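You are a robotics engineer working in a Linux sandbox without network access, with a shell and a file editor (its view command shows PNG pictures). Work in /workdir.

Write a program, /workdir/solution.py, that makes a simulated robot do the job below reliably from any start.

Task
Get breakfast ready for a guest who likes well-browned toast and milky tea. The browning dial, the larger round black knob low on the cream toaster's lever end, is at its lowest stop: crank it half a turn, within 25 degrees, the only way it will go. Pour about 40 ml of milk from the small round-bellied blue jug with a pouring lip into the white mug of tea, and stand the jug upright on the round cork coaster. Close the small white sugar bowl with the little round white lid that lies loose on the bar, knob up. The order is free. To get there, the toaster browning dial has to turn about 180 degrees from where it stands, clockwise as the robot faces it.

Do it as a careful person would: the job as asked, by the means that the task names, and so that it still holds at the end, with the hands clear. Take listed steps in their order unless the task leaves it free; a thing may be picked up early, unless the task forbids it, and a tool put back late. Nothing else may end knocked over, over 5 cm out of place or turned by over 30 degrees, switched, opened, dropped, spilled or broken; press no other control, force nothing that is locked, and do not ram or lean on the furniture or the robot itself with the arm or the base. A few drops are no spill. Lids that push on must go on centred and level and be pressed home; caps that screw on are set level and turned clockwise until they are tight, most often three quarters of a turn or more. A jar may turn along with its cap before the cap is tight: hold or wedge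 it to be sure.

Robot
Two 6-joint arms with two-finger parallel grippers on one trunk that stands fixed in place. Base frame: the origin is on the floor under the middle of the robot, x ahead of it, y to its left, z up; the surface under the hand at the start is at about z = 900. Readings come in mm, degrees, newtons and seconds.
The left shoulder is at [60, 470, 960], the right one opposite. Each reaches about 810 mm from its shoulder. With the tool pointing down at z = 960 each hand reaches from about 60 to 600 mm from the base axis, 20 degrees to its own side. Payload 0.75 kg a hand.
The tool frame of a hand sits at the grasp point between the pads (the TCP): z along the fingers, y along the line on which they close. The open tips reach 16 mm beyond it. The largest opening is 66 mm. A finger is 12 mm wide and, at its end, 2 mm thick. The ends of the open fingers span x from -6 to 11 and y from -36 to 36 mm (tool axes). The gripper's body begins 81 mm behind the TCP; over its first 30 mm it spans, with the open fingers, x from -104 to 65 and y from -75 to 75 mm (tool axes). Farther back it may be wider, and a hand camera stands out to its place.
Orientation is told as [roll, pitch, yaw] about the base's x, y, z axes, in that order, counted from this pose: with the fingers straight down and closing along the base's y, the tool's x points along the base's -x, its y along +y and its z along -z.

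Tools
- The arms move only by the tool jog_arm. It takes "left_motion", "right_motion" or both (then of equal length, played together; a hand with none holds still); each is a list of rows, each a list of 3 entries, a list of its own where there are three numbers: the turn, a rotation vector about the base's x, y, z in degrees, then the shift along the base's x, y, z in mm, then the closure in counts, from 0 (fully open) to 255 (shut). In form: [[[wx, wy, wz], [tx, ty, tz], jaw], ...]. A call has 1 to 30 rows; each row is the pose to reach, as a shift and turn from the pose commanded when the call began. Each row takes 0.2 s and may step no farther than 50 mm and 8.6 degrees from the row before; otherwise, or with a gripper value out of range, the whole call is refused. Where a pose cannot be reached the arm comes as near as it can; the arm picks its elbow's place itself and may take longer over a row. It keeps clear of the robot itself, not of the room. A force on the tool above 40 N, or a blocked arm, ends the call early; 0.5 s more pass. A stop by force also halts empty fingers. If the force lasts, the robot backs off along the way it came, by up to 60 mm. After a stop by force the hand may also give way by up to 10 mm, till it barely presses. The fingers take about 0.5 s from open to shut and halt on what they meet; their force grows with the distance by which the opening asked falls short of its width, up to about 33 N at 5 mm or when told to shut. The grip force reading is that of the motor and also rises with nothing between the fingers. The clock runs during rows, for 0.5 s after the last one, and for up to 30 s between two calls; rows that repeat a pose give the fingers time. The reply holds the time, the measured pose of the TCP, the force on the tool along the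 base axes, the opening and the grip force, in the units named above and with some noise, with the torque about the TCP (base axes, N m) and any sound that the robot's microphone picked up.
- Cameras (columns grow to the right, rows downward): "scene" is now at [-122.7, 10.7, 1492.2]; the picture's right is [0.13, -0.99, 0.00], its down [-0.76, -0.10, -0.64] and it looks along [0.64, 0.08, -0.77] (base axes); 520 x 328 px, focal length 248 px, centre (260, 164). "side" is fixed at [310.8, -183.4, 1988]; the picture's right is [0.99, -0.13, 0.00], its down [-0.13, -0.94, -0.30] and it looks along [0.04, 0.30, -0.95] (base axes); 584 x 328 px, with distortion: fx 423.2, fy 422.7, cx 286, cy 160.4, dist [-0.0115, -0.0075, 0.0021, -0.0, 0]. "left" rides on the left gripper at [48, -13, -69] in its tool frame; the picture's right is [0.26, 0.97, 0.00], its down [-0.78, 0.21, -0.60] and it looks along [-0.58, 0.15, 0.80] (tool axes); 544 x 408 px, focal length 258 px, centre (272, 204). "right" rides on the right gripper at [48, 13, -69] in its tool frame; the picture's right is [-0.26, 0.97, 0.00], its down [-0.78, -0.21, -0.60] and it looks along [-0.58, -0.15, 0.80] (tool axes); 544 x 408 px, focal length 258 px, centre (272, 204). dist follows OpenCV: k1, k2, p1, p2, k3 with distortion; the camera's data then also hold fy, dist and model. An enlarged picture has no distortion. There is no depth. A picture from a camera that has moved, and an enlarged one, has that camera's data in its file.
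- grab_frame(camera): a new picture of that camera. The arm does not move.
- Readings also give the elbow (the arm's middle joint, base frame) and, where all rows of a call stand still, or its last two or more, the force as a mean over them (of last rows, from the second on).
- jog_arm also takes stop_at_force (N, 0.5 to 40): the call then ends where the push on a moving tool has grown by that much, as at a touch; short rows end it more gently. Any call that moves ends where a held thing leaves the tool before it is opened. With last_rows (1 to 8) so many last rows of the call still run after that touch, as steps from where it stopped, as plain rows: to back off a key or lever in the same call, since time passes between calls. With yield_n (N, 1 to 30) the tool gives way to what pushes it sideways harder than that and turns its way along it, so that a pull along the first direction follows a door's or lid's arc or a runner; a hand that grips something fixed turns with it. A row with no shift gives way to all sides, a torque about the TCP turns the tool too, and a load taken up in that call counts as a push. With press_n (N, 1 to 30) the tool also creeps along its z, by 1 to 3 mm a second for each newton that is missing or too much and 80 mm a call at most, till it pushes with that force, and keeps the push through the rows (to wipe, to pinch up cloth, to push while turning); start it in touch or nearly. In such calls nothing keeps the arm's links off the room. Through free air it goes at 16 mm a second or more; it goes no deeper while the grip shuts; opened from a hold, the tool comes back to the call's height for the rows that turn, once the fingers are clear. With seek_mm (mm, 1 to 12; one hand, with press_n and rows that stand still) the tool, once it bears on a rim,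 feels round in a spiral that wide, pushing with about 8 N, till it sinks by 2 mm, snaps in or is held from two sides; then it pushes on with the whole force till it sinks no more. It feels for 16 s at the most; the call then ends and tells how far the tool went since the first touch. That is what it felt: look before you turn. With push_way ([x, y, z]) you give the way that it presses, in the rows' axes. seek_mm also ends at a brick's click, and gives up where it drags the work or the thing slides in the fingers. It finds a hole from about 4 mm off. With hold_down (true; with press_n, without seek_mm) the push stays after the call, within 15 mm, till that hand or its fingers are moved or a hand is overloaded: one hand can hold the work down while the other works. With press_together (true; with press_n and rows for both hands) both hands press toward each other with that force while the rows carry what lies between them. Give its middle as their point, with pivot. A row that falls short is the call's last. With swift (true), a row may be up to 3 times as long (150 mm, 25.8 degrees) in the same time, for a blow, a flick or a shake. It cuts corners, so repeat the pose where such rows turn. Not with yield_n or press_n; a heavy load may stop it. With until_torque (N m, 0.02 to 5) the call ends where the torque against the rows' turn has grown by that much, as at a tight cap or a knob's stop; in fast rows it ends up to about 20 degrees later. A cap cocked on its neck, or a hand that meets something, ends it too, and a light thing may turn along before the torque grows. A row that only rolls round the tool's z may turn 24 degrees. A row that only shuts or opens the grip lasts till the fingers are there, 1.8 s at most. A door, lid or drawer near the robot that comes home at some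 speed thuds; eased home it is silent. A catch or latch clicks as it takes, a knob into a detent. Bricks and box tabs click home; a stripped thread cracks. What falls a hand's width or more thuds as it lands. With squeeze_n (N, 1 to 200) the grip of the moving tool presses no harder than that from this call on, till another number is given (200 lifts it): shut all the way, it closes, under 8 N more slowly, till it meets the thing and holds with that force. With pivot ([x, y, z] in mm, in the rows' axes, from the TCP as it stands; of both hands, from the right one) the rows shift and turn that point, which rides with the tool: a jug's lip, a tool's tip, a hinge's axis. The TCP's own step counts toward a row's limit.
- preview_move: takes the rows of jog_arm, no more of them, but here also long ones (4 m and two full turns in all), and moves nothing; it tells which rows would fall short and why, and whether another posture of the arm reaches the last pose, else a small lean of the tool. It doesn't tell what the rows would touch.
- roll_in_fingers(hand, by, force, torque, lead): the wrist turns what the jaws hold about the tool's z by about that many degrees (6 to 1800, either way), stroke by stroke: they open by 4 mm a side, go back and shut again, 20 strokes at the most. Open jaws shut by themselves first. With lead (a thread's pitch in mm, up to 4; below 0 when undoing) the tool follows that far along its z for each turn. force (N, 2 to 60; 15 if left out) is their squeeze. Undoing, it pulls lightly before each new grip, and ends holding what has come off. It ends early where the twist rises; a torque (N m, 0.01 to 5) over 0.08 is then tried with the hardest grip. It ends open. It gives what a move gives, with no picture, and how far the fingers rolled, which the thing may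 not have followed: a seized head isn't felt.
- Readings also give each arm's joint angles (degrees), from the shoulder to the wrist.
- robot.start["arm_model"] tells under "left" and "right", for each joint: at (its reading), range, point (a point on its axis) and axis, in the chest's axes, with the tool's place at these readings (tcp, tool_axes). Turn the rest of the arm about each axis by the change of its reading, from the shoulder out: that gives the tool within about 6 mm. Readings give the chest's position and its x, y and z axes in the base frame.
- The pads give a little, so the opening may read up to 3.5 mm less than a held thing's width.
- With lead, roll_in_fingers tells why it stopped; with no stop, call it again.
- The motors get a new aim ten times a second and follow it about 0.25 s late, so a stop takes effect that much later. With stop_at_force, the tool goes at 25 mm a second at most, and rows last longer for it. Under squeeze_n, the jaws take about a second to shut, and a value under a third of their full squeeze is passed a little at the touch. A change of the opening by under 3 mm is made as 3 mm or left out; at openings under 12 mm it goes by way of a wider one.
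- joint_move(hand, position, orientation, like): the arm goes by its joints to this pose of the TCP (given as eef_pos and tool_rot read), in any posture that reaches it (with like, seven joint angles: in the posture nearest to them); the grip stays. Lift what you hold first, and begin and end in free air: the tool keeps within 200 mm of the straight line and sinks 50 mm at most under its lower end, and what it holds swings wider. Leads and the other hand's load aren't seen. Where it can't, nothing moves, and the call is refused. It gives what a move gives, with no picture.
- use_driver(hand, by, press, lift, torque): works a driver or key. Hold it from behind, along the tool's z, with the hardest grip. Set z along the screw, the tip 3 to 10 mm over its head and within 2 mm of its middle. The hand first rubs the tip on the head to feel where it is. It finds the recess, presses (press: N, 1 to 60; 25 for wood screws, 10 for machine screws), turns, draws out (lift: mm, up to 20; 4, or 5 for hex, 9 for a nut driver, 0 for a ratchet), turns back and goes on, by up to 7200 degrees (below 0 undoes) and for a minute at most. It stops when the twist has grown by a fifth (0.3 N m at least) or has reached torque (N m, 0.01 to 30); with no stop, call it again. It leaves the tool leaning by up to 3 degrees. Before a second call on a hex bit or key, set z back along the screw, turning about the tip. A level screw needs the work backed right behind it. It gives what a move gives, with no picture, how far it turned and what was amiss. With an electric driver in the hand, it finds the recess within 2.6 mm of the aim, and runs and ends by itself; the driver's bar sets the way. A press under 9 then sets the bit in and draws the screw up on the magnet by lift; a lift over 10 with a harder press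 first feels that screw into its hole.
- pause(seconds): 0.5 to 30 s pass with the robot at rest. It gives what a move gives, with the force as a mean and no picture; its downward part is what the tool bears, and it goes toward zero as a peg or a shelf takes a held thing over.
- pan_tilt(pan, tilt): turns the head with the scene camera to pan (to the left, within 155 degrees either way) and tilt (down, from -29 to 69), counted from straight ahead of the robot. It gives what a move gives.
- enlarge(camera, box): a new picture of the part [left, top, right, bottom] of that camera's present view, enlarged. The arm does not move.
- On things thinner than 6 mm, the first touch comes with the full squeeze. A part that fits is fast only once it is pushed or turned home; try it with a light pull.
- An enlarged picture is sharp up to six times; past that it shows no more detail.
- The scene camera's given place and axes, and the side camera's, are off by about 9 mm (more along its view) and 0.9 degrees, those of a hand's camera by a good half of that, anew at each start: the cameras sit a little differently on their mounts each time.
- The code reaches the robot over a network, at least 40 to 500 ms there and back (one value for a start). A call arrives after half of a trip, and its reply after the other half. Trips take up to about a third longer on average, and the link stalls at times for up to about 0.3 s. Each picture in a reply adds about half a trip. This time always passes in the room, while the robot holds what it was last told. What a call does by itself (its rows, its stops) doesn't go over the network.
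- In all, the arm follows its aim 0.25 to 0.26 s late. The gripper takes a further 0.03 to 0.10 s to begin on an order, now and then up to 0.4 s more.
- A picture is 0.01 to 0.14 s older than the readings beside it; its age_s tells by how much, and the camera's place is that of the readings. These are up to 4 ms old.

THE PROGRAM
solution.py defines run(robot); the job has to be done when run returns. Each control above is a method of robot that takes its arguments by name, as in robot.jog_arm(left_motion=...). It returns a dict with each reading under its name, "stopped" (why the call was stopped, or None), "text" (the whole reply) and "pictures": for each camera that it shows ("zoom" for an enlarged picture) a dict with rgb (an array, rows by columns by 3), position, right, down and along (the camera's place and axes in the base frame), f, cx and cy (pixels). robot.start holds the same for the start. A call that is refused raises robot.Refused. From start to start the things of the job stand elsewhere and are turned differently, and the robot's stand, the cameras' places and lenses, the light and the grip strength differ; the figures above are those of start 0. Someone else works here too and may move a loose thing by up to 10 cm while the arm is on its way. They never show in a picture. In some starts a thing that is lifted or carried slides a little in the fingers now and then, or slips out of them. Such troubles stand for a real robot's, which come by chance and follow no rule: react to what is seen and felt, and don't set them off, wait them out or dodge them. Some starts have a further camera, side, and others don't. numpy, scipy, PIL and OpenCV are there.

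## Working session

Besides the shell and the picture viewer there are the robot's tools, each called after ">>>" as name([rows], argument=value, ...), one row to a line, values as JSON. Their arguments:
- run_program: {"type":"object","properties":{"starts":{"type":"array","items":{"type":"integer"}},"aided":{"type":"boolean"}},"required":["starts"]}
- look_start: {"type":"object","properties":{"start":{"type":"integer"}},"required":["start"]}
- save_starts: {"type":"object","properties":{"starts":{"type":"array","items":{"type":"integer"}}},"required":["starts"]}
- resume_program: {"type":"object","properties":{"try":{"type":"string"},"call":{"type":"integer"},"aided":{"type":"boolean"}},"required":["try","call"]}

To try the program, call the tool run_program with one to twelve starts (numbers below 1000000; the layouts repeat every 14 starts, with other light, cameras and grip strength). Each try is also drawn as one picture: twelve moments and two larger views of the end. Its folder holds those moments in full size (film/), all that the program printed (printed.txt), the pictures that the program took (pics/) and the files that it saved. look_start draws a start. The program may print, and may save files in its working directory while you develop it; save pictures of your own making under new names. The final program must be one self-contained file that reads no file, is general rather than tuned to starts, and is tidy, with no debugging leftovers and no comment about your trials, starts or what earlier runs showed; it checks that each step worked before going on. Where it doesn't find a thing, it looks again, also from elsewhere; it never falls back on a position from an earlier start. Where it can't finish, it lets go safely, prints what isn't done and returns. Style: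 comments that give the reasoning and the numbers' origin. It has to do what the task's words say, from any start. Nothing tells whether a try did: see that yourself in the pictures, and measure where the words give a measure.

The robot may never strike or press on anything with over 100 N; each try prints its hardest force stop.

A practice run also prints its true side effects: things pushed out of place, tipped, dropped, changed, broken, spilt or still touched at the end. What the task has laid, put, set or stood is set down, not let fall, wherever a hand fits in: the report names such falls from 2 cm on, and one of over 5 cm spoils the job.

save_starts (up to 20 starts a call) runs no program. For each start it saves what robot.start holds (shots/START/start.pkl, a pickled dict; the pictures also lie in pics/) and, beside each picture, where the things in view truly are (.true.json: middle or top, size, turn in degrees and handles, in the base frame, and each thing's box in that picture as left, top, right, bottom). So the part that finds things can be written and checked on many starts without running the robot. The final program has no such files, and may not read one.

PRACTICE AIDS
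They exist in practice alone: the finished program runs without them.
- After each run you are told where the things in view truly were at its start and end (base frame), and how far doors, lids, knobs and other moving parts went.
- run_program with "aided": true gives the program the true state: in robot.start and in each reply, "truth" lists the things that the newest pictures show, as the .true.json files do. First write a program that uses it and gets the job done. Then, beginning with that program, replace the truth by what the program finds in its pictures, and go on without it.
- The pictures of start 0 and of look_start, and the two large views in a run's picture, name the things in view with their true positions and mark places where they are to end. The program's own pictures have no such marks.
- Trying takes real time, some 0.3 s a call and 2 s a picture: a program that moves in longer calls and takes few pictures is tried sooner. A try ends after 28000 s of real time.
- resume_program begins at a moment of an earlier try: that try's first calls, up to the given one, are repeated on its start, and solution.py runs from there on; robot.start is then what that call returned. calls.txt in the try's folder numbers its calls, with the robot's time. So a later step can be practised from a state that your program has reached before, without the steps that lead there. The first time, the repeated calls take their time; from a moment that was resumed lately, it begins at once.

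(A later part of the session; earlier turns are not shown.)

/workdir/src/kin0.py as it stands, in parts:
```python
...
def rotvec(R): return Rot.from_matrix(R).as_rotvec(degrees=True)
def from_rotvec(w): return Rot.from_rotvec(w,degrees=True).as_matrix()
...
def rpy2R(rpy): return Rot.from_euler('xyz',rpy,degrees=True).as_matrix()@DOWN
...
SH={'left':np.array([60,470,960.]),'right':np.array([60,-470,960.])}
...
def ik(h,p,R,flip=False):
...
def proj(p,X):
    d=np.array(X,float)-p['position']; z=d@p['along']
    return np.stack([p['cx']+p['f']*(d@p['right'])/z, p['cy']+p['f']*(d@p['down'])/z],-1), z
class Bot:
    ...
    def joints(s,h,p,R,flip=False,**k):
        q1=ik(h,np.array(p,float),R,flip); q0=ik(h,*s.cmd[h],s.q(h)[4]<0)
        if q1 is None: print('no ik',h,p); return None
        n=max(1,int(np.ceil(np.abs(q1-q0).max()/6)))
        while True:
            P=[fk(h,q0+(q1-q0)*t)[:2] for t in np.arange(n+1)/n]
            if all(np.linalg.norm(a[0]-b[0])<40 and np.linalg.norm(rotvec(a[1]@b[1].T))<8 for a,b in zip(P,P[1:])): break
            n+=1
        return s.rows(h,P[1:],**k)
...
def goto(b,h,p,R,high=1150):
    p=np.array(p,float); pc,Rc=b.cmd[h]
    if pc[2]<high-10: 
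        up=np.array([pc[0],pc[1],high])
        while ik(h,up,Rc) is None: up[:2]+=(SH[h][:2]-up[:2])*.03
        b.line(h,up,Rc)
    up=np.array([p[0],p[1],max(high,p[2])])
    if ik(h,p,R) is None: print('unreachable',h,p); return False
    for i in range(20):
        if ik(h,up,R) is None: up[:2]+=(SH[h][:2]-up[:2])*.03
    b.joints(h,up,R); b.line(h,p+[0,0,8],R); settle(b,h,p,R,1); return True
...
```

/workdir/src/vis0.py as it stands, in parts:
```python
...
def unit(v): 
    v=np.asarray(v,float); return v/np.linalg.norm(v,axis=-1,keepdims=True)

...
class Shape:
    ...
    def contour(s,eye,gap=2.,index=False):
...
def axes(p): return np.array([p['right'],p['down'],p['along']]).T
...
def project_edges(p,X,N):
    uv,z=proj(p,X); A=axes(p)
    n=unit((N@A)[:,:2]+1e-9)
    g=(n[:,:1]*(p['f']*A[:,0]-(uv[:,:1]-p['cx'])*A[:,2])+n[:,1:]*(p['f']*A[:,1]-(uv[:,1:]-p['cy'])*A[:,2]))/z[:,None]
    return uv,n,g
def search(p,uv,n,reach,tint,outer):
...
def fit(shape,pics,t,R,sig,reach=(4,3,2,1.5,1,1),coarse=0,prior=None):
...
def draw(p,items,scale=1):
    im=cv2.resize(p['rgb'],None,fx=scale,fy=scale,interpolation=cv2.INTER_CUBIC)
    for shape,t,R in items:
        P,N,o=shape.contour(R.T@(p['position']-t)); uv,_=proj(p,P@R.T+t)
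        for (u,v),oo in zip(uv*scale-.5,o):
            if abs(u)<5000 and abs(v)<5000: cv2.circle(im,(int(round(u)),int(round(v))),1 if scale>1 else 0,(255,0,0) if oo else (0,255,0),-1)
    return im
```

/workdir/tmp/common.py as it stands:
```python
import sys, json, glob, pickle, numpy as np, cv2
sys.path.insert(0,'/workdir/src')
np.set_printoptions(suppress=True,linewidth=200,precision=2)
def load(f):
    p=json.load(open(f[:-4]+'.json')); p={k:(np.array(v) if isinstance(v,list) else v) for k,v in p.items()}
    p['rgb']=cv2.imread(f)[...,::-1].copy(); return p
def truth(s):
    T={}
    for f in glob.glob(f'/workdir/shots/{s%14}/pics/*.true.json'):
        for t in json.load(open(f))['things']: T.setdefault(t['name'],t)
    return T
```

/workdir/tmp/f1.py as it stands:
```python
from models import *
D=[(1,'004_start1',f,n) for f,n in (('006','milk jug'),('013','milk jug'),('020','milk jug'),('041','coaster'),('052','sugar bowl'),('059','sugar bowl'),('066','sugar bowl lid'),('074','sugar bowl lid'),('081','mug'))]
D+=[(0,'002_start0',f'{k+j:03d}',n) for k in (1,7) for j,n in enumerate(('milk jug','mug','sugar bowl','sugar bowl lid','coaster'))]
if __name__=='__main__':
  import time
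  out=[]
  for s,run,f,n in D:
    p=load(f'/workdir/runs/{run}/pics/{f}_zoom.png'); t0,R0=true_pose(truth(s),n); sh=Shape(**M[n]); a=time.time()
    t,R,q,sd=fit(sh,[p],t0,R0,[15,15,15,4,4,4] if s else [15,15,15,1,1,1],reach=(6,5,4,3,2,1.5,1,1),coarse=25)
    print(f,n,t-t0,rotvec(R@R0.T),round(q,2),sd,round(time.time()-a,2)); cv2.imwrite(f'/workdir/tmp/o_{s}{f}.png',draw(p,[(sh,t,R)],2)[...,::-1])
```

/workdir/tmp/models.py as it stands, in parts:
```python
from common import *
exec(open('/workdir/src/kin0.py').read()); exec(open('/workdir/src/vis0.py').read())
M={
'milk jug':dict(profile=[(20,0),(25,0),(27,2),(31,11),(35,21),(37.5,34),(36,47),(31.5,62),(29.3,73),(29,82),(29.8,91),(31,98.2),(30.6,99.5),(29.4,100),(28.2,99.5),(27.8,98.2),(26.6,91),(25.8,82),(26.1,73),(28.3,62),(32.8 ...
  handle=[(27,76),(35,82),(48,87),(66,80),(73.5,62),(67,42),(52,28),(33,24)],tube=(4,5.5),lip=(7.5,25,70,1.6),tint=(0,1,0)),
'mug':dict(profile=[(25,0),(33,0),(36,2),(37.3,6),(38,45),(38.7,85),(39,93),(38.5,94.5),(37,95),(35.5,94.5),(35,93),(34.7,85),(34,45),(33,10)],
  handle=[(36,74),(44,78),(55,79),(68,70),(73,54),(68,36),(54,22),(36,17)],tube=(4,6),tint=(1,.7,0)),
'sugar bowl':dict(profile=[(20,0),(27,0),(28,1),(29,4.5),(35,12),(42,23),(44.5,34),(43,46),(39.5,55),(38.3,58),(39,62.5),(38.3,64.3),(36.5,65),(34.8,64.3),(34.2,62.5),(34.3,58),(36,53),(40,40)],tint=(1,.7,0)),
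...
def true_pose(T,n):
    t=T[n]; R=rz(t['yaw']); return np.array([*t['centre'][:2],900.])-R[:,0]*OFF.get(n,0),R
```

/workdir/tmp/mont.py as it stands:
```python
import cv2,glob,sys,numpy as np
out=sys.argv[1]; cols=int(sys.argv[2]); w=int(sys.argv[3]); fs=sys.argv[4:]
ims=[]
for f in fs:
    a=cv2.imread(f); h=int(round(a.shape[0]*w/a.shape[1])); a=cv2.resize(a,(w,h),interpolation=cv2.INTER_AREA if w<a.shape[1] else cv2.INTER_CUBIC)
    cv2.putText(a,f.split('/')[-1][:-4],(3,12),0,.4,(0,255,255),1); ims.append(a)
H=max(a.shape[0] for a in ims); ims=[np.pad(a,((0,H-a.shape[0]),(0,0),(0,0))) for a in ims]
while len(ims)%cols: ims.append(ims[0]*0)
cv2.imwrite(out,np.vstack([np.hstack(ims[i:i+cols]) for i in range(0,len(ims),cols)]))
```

```bash
cd /workdir; cat runs/005_start5/printed.txt | tail -4
cat > tmp/watchdog.py <<'E'
import threading as _th, os as _os, sys as _sys, faulthandler as _fh
def _bark():
    print('WATCHDOG: real time limit', flush=True); _fh.dump_traceback(file=_sys.stdout); _os._exit(3)
_w=_th.Timer(1200,_bark); _w.daemon=True; _w.start()
E
python3 - <<'E'
s=open('src/kin0.py').read()
s=s.replace("        while True:\n","        for _ in range(80):\n")
s=s.replace("        while ik(h,up,Rc) is None: up[:2]+=(SH[h][:2]-up[:2])*.03\n","        for _ in range(12):\n            if ik(h,up,Rc) is None: up[:2]+=(SH[h][:2]-up[:2])*.03\n")
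open('src/kin0.py','w').write(s)
E
grep -n while src/*.py; python3 tmp/mont.py tmp/a.png 3 544 runs/005_start0/pics/0{05,06,07,00_left,15,17,00_right,21,23}*.png
```

```text
left milk jug 27
left milk jug 32
no ik left [ 247.24434576  308.20266004 1200.        ]
left milk jug 36
```

View /workdir/tmp/a.png

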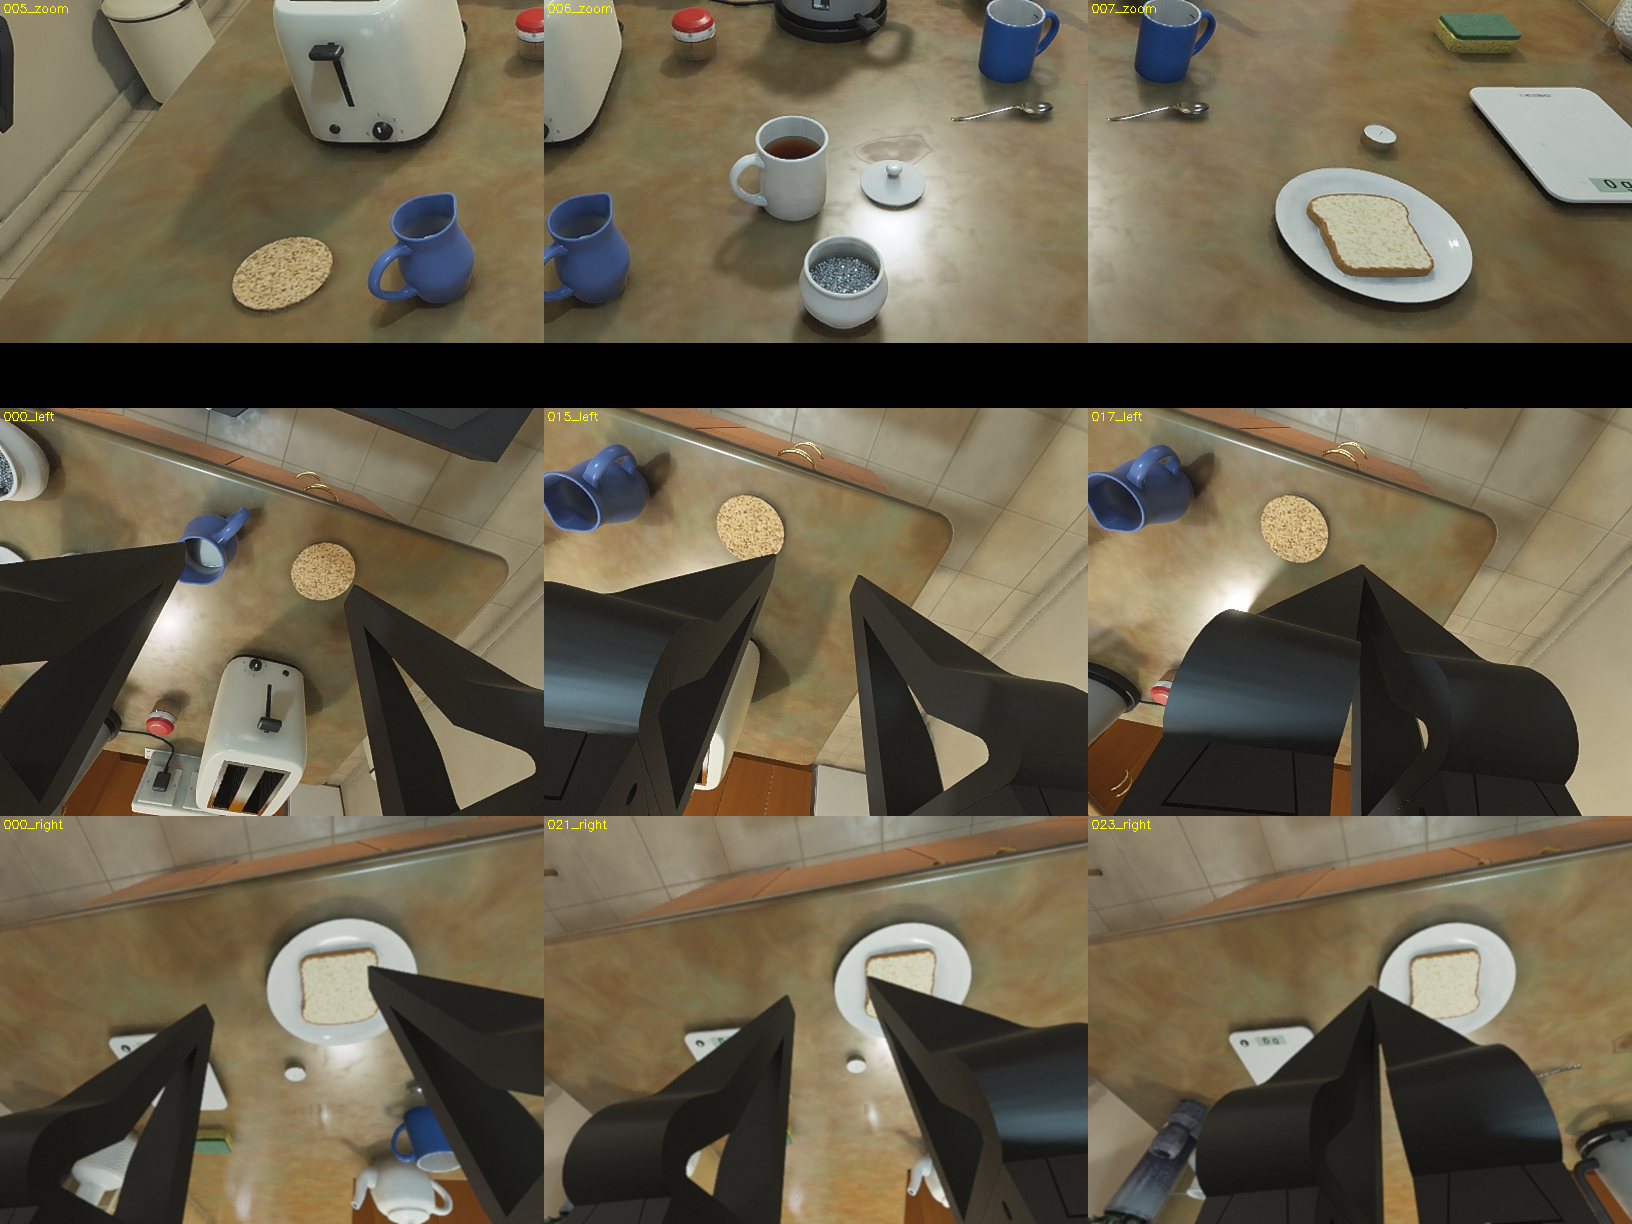

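```bash
cd /workdir/tmp; cat > cal1.py <<'E'
from models import *
from f1 import D
import copy
names=list(M)
def fingermask(ps):
    g=np.max([cv2.GaussianBlur(p['rgb'].max(2),(0,0),1) for p in ps],0)
    return cv2.dilate((g<85).astype(np.uint8),np.ones((11,11),np.uint8))
def data():
    out=[]
    for s,run,f,n in D:
        out.append(dict(s=s,tag=run+f,p=load(f'/workdir/runs/{run}/pics/{f}_zoom.png'),n=n,hand=s==1))
    for s in (0,2,3,5,13):
        d=f'/workdir/runs/005_start{s}/pics/'
        for j,n in enumerate(('milk jug','mug','sugar bowl','sugar bowl lid','coaster')):
            out.append(dict(s=s,tag=f'{s}_{8+j}',p=load(d+f'{8+j:03d}_zoom.png'),n=n,hand=False))
        for h in SH:
            fs=sorted(glob.glob(d+f'*_{h}.png'))[3:]
            ps=[load(f) for f in fs]
            if not ps: continue
            m=fingermask(ps+[load(d+f'000_{h}.png')])
            for f,p in zip(fs,ps):
                p['hidden']=m
                for n in names:
                    t,R=true_pose(truth(s),n); uv,z=proj(p,t+[0,0,30])
                    if z>50 and np.linalg.norm(t-p['position'])<330 and 50<uv[0]<494 and 40<uv[1]<370 and not m[int(uv[1]),int(uv[0])]:
                        out.append(dict(s=s,tag=f'{s}_'+f.split('/')[-1][:-4],p=p,n=n,hand=True))
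    return out
def pack(m):
    v=[np.ravel(m['profile'])]
    if 'handle' in m: v+=[np.ravel(m['handle']),m['tube']]
    if 'lip' in m: v+=[m['lip']]
    return np.concatenate(v).astype(float)
def unpack(m,v):
    m=dict(m); k=2*len(m['profile']); m['profile']=v[:k].reshape(-1,2)
    if 'handle' in m: j=k+2*len(m['handle']); m['handle']=v[k:j].reshape(-1,2); m['tube']=v[j:j+2]; k=j+2
    if 'lip' in m: m['lip']=v[k:]
    return m
def at(sh,I):
    P=np.zeros((len(I),3))
    for k,g in enumerate(sh.grids):
        s=I[:,0]==k; i=I[s,1:5].astype(int); t=I[s,5:]; P[s]=g[i[:,0],i[:,1]]*(1-t)+g[i[:,2],i[:,3]]*t
    return P
DIM={'milk jug':(37.5,100),'mug':(39,95),'sugar bowl':(44.5,65),'sugar bowl lid':(39,36),'coaster':(50,6)}
if __name__=='__main__':
  A=data(); res={}
  for n in names[:4]:
    m=M[n]; sh=Shape(**m); E=[]
    for a in A:
        if a['n']!=n: continue
        a['t0'],a['R0']=true_pose(truth(a['s']),n); a['sig']=np.array([15,15,15,4,4,4] if a['hand'] else [15,15,15,.7,.7,.7])
        a['t'],a['R'],a['q'],_=fit(sh,[a['p']],a['t0'],a['R0'],a['sig'],reach=(6,5,4,3,2,1.5,1,1),coarse=30)
        if a['q']>.33: E.append(a)
    v0=pack(m); v=v0.copy(); sv=np.full(len(v),1.); 
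    if 'handle' in m: k=2*len(m['profile']); sv[k:k+2*len(m['handle'])]=3
    if 'lip' in m: sv[-4:]=[3,10,10,.5]
    sv[1]=sv[3]=.01
    if n=='sugar bowl lid': sv[-2]=.01
    for L in (3,3,2.5,2,2,1.5,1.5,1,1,1,1,1):
        sh=Shape(**unpack(m,v)); dsh=[Shape(**unpack(m,v+.02*e)) for e in np.eye(len(v))]
        nv=len(v); Hs=np.zeros((nv+6*len(E),)*2); bb=np.zeros(len(Hs))
        for k,a in enumerate(E):
            p,t,R=a['p'],a['t'],a['R']; P,N,o,I=sh.contour(R.T@(p['position']-t),index=True); X=P@R.T
            uv,nn,g=project_edges(p,X+t,N@R.T); kk=np.linalg.norm(g,axis=1); off,w=search(p,uv,nn,max(2,L*np.median(kk)),sh.tint,o); r=off/kk; g=g/kk[:,None]
            J=np.c_[np.array([np.sum((at(d,I)-P)@R.T*g,1)/.02 for d in dsh]).T,g,np.radians(np.cross(X,g))]
            w=w/(1+(r/(L/2.5))**2)**2*np.where(o,1,.3)/(.4**2+(.5/kk)**2)/4
            ix=np.r_[0:nv,nv+6*k:nv+6*k+6]; Hs[np.ix_(ix,ix)]+=(J.T*w)@J; bb[ix]+=(J.T*w)@r
            j=ix[-6:]; Hs[j,j]+=1/a['sig']**2; bb[j]+=np.r_[a['t0']-t,rotvec(a['R0']@R.T)]/a['sig']**2
            a['q']=np.mean((np.abs(r)<.6)*(w>0))
        Hs[range(nv),range(nv)]+=1/sv**2; bb[:nv]+=(v0-v)/sv**2
        for c in (0,1):
            J=np.array([(d.profile[:,c].max()-sh.profile[:,c].max())/.02 for d in dsh]); Hs[:nv,:nv]+=np.outer(J,J)/.05**2*(1 if c else .1); bb[:nv]+=J*(DIM[n][c]-sh.profile[:,c].max())/.05**2*(1 if c else .1)
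        x=np.linalg.solve(Hs,bb); v+=x[:nv]
        for k,a in enumerate(E): d=x[nv+6*k:nv+6*k+6]; a['t']=a['t']+d[:3]; a['R']=from_rotvec(d[3:])@a['R']
    r=unpack(m,v); res[n]={k:(np.round(x,1).tolist() if k!='tint' else x) for k,x in r.items()}
    print(n,len(E),np.round([a['q'] for a in E],2)); print(res[n]); print('  max',sh.profile.max(0),sh.grids[-1][...,0].max(),sh.grids[0][...,0].min())
    for a in E:
        if '004' in a['tag']: cv2.imwrite(f'o_{a["tag"][-4:]}.png',draw(a['p'],[(sh,a['t'],a['R'])],2)[...,::-1])
  res['coaster']=M['coaster']; json.dump(res,open('shapes.json','w'))
E
rm o_*; time timeout 500 python3 cal1.py;  python3 mont.py a.png 3 600 o_1*.png
```

```text
milk jug 31 [0.9  0.89 0.96 0.92 0.88 0.92 0.76 0.9  0.73 0.87 0.77 0.77 0.83 0.82 0.97 0.83 0.76 0.81 0.83 0.56 0.96 0.84 0.77 0.88 0.9  0.92 0.87 0.8  0.89 0.83 0.8 ]
{'profile': [[20.0, -0.0], [26.4, -0.0], [27.8, 1.5], [31.1, 10.9], [34.4, 21.2], [37.3, 35.0], [36.1, 46.9], [32.5, 62.2], [30.2, 73.2], [29.2, 81.6], [29.8, 91.0], [31.0, 98.4], [30.6, 99.4], [29.4, 100.0], [28.3, 99.4], [27.8, 98.2], [26.6, 91.0], [25.8, 82.0], [26.3, 73.0], [28.2, 62.0], [32.3, 46.9], [34.4, 34.0], [31.8, 21.0], [24.0, 5.0]], 'handle': [[27.6, 75.3], [35.3, 83.2], [46.1, 87.7], [65.0, 79.9], [71.0, 62.5], [62.9, 44.9], [50.0, 32.1], [33.0, 23.4]], 'tube': [4.1, 6.5], 'lip': [8.4, 19.7, 67.6, 1.2], 'tint': (0, 1, 0)}
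  max [ 37.35 100.  ] 75.26580132309725 -38.96311042407608
mug 22 [0.88 0.93 0.92 0.92 0.82 0.91 0.82 0.73 0.88 0.79 0.79 0.82 0.54 0.95 0.82 0.84 0.52 0.78 0.77 0.9  0.69 0.85]
{'profile': [[25.0, -0.0], [32.7, 0.0], [36.3, 2.0], [37.6, 5.6], [38.4, 45.0], [39.1, 85.0], [39.2, 93.0], [38.3, 94.2], [36.7, 95.0], [35.8, 94.3], [35.1, 93.0], [34.1, 85.0], [33.7, 45.0], [33.0, 10.0]], 'handle': [[37.9, 72.6], [44.6, 79.0], [53.7, 80.4], [66.7, 69.6], [70.0, 53.6], [64.1, 38.5], [52.2, 23.8], [36.0, 17.5]], 'tube': [4.5, 7.5], 'tint': (1, 0.7, 0)}
  max [39.14 95.  ] 74.58233724741143 -39.13925303338242
sugar bowl 19 [0.91 0.91 0.85 0.97 0.82 0.77 0.7  0.77 0.82 0.82 0.92 0.76 0.8  0.67 0.45 0.92 0.88 0.91 0.75]
{'profile': [[20.0, -0.0], [28.4, -0.0], [28.6, 0.9], [29.5, 4.2], [35.0, 12.0], [42.4, 23.1], [44.4, 33.7], [41.8, 45.7], [38.9, 54.8], [37.9, 58.2], [38.8, 63.3], [38.3, 64.3], [36.4, 65.0], [35.2, 64.0], [34.4, 62.5], [33.9, 58.1], [36.4, 53.3], [40.0, 40.0]], 'tint': (1, 0.7, 0)}
  max [44.38 65.  ] 44.38425231892053 -44.38425231892053
sugar bowl lid 8 [0.97 0.97 0.82 0.97 0.81 0.86 0.93 0.89]
{'profile': [[28.0, -0.0], [32.2, -0.0], [33.0, 1.0], [33.0, 6.0], [34.0, 7.0], [38.3, 7.0], [38.9, 8.6], [38.3, 10.3], [30.1, 13.5], [18.1, 17.3], [8.2, 19.5], [5.9, 20.6], [5.1, 23.7], [7.5, 26.6], [9.8, 30.5], [8.4, 34.5], [5.1, 36.0], [-0.0, 36.0]], 'tint': (1, 0.7, 0)}
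  max [38.92 36.06] 38.91773664674597 -38.91773664674597
real	0m26.977s
user	0m25.903s
sys	0m0.808s
```

View /workdir/tmp/a.png

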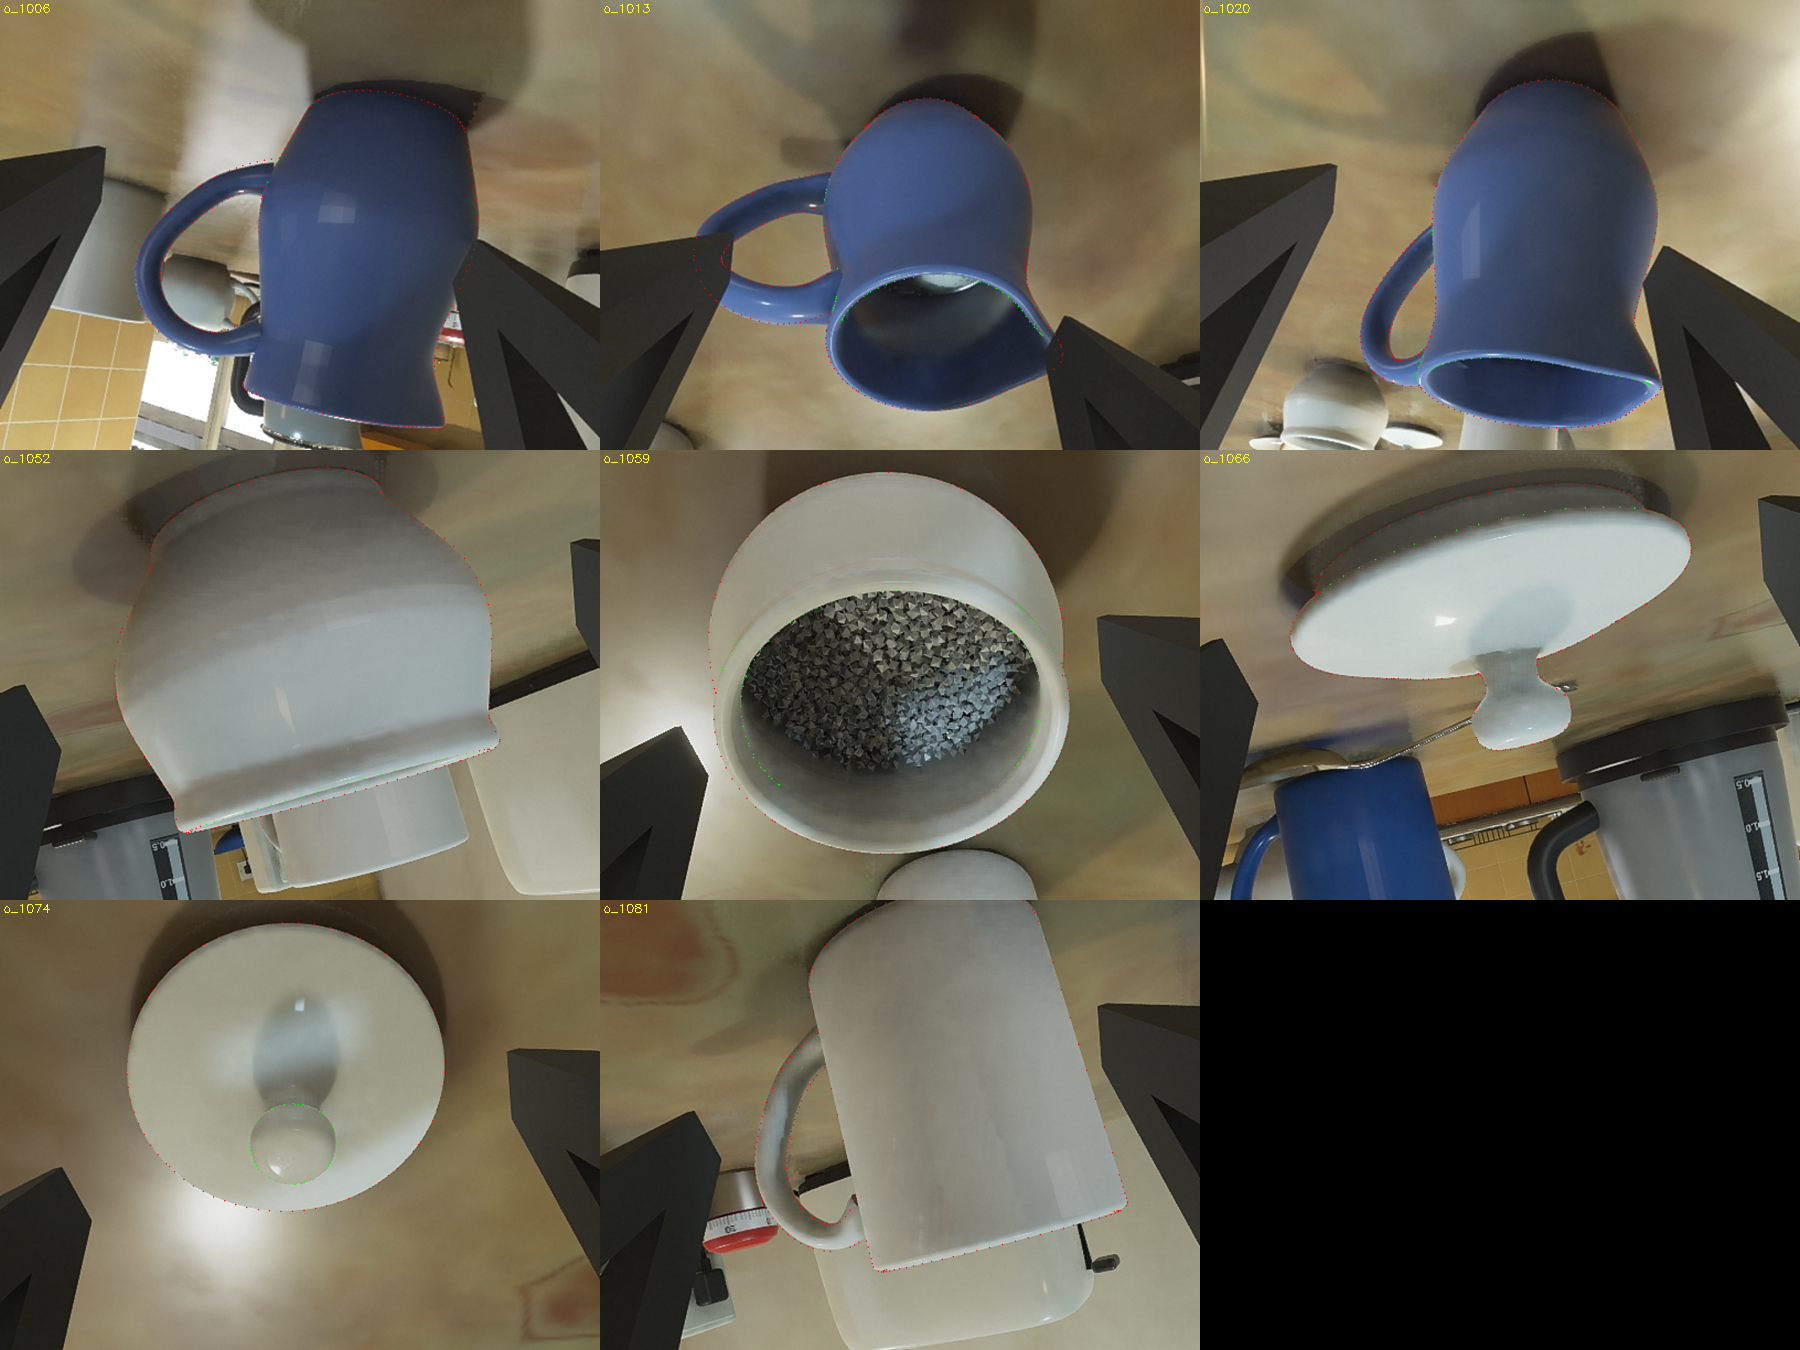

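```bash
cd /workdir/tmp; cat >> ../src/vis0.py <<'E'
class Wire:
    "fixed edges: each is (polyline, direction that leads out of the thing)"
    def __init__(s,edges,tint,height=0):
        s.tint=np.array(tint,float); s.height=height; P=[];T=[];O=[]
        for a,b,out,n in edges:
            a=np.array(a,float);b=np.array(b,float); t=(np.arange(n)+.5)[:,None]/n
            P.append(a+(b-a)*t); T.append(np.tile(unit(b-a),(n,1))); O.append(np.tile(out,(n,1)))
        s.P,s.T,s.O=map(np.vstack,(P,T,O))
    def contour(s,eye,gap=2.):
        N=unit(np.cross(s.T,s.P-eye)); N*=np.sign(np.sum(N*s.O,1))[:,None]
        return s.P,N,np.ones(len(N),bool)
E
cat > cal2.py <<'E'
from models import *
from scipy.optimize import least_squares
p=load('/workdir/runs/005_start0/pics/000_left.png'); st=pickle.load(open('/workdir/shots/0/start.pkl','rb'))
def totool(p,st,h):
    t=np.array(st[h+'_eef_pos']);R=rpy2R(st[h+'_tool_rot']); q=dict(p); q['position']=R.T@(p['position']-t)
    for k in ('right','down','along'): q[k]=R.T@p[k]
    return q
def fing(v,w):
    xa,za,ua,xb,zb,ub,xc,uc,xd,ud,ue=v; E=[]
    for s in (1,-1):
        f=lambda x,u,z:(x,s*(w/2+u),z)
        E+=[(f(xa,ue,za),f(xd,ud,-18),(1,s,0),24),(f(xa-1,ua,za),f(xb+1,ub,zb),(0,-s,1),12),(f(xb,ub,zb),f(xc,uc,-45),(-1,-s,0),36)]
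    return Wire(E,(-1,0,0))
if __name__=='__main__':
    q=totool(p,st,'left'); print(q['position'],axes(q).T, totool(st['pictures']['right'],st,'right')['position'], axes(totool(st['pictures']['right'],st,'right')).T)
    for a,b in (((185,134),(355,177)),((184,163),(345,197))):
        print(least_squares(lambda X:np.r_[proj(q,X*[1,-1,1])[0]-a,proj(q,X)[0]-b],[0,33,16.]).x)
    A=[]
    for s in range(14):
        st=pickle.load(open(f'/workdir/shots/{s}/start.pkl','rb'))
        for h in SH: A.append(dict(k=(s,h),ps=[(totool(st['pictures'][h],st,h),st[h+'_width'])]))
    for s in (0,3,13):
        for n,name,k,r,c in pickle.load(open(f'/workdir/runs/005_start{s}/log.pkl','rb')):
            if name=='grab_frame' and k['camera'] in SH and 20<r[k['camera']+'_width']<60:
                h=k['camera']; [a for a in A if a['k']==(s,h)][0]['ps'].append((totool(r['pictures'][h],r,h),r[h+'_width']))
    v0=np.array([9,16,0,-3,16,0,-20,3,22,10,2.]); v=v0.copy(); sig=np.array([3,3,3,.35,.35,.35]); sv=np.array([3,.01,1,3,1,1,9,5,9,9,1.])
    for a in A: a['t'],a['R'],a['q'],_=fit(fing(v,66),[a['ps'][0][0]],np.zeros(3),np.eye(3),sig,reach=(5,4,3),coarse=10)
    for L in (5,5,4,4,3,3,2,2,1.5,1,1,1,.7,.7):
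        nv=len(v); Hs=np.zeros((nv+6*len(A),)*2); bb=np.zeros(len(Hs))
        for k,a in enumerate(A):
          t,R=a['t'],a['R']; ix=np.r_[0:nv,nv+6*k:nv+6*k+6]
          for p,wd in a['ps']:
            sh=fing(v,wd); P,N,o=sh.contour(R.T@(p['position']-t)); X=P@R.T
            uv,nn,g=project_edges(p,X+t,N@R.T); kk=np.linalg.norm(g,axis=1); off,w=search(p,uv,nn,max(2,L*np.median(kk)),sh.tint,o); r=off/kk; g=g/kk[:,None]
            J=np.c_[np.array([np.sum((fing(v+.02*e,wd).P-P)@R.T*g,1)/.02 for e in np.eye(nv)]).T,g,np.radians(np.cross(X,g))]
            w=w/(1+(r/(L/2.5))**2)**2/.15**2/4
            Hs[np.ix_(ix,ix)]+=(J.T*w)@J; bb[ix]+=(J.T*w)@r; a['q']=np.mean((np.abs(r)<.2)*(w>0))
          j=ix[-6:]; Hs[j,j]+=1/sig**2; bb[j]+=np.r_[-t,rotvec(R.T)]/sig**2
        Hs[range(nv),range(nv)]+=1/sv**2; bb[:nv]+=(v0-v)/sv**2
        x=np.linalg.solve(Hs,bb); v+=x[:nv]
        for k,a in enumerate(A): d=x[nv+6*k:nv+6*k+6]; a['t']=a['t']+d[:3]; a['R']=from_rotvec(d[3:])@a['R']
    print(v,np.sqrt(np.diag(np.linalg.inv(Hs)))[:nv])
    Z=np.array([[*a['t'],*rotvec(a['R']),a['q']] for a in A]); print(Z[:10],Z.mean(0),Z.std(0),Z[:,-1].min())
    for i,(k,j) in enumerate(((0,0),(0,1),(1,0),(1,1))): a=A[k]; p,wd=a['ps'][j]; cv2.imwrite(f'o_f{i}.png',draw(p,[(fing(v,wd),a['t'],a['R'])],2)[...,::-1])
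E
timeout 500 python3 cal2.py; python3 mont.py a.png 2 700 o_f*.png
```

```text
[ 48.09 -13.02 -70.05] [[ 0.26  0.97  0.  ]
 [-0.77  0.21 -0.6 ]
 [-0.58  0.15  0.8 ]] [ 47.63  13.26 -69.35] [[-0.26  0.97 -0.  ]
 [-0.78 -0.21 -0.6 ]
 [-0.58 -0.15  0.8 ]]
[ 2.62 35.75 25.6 ]
[-7.07 34.41 21.99]
[  8.61  16.    -0.14  -1.12  16.24  -0.08 -23.02   6.01  15.68  16.47   1.99] [0.55 0.01 0.07 0.55 0.19 0.05 0.57 0.08 0.55 0.31 0.29]
[[ -3.25  -0.95   2.71  -0.03   0.04   0.04   0.99]
 [-10.57   4.18   3.19  -0.61  -0.01  -0.06   0.66]
 [ -6.11   1.76   6.62   0.45  -0.15   0.34   0.99]
 [  4.17  -0.77  -1.3    0.15  -0.07  -0.38   1.  ]
 [ -2.04   2.05   5.02  -0.02  -0.13   0.14   1.  ]
 [  5.44  -0.14  -0.4   -0.22  -0.24   0.34   0.98]
 [  4.43  -2.59  -2.14  -0.03   0.21   0.45   0.99]
 [ -2.32   2.1   -1.91   0.4    0.16   0.48   0.56]
 [  8.69   2.64  -1.32   0.26   0.06   0.32   1.  ]
 [ -3.58  -2.14  10.27   0.19   0.02  -0.52   0.99]] [ 0.01  0.77  1.88 -0.03 -0.    0.08  0.85] [4.82 2.61 4.52 0.31 0.26 0.63 0.2 ] 0.3888888888888889
```

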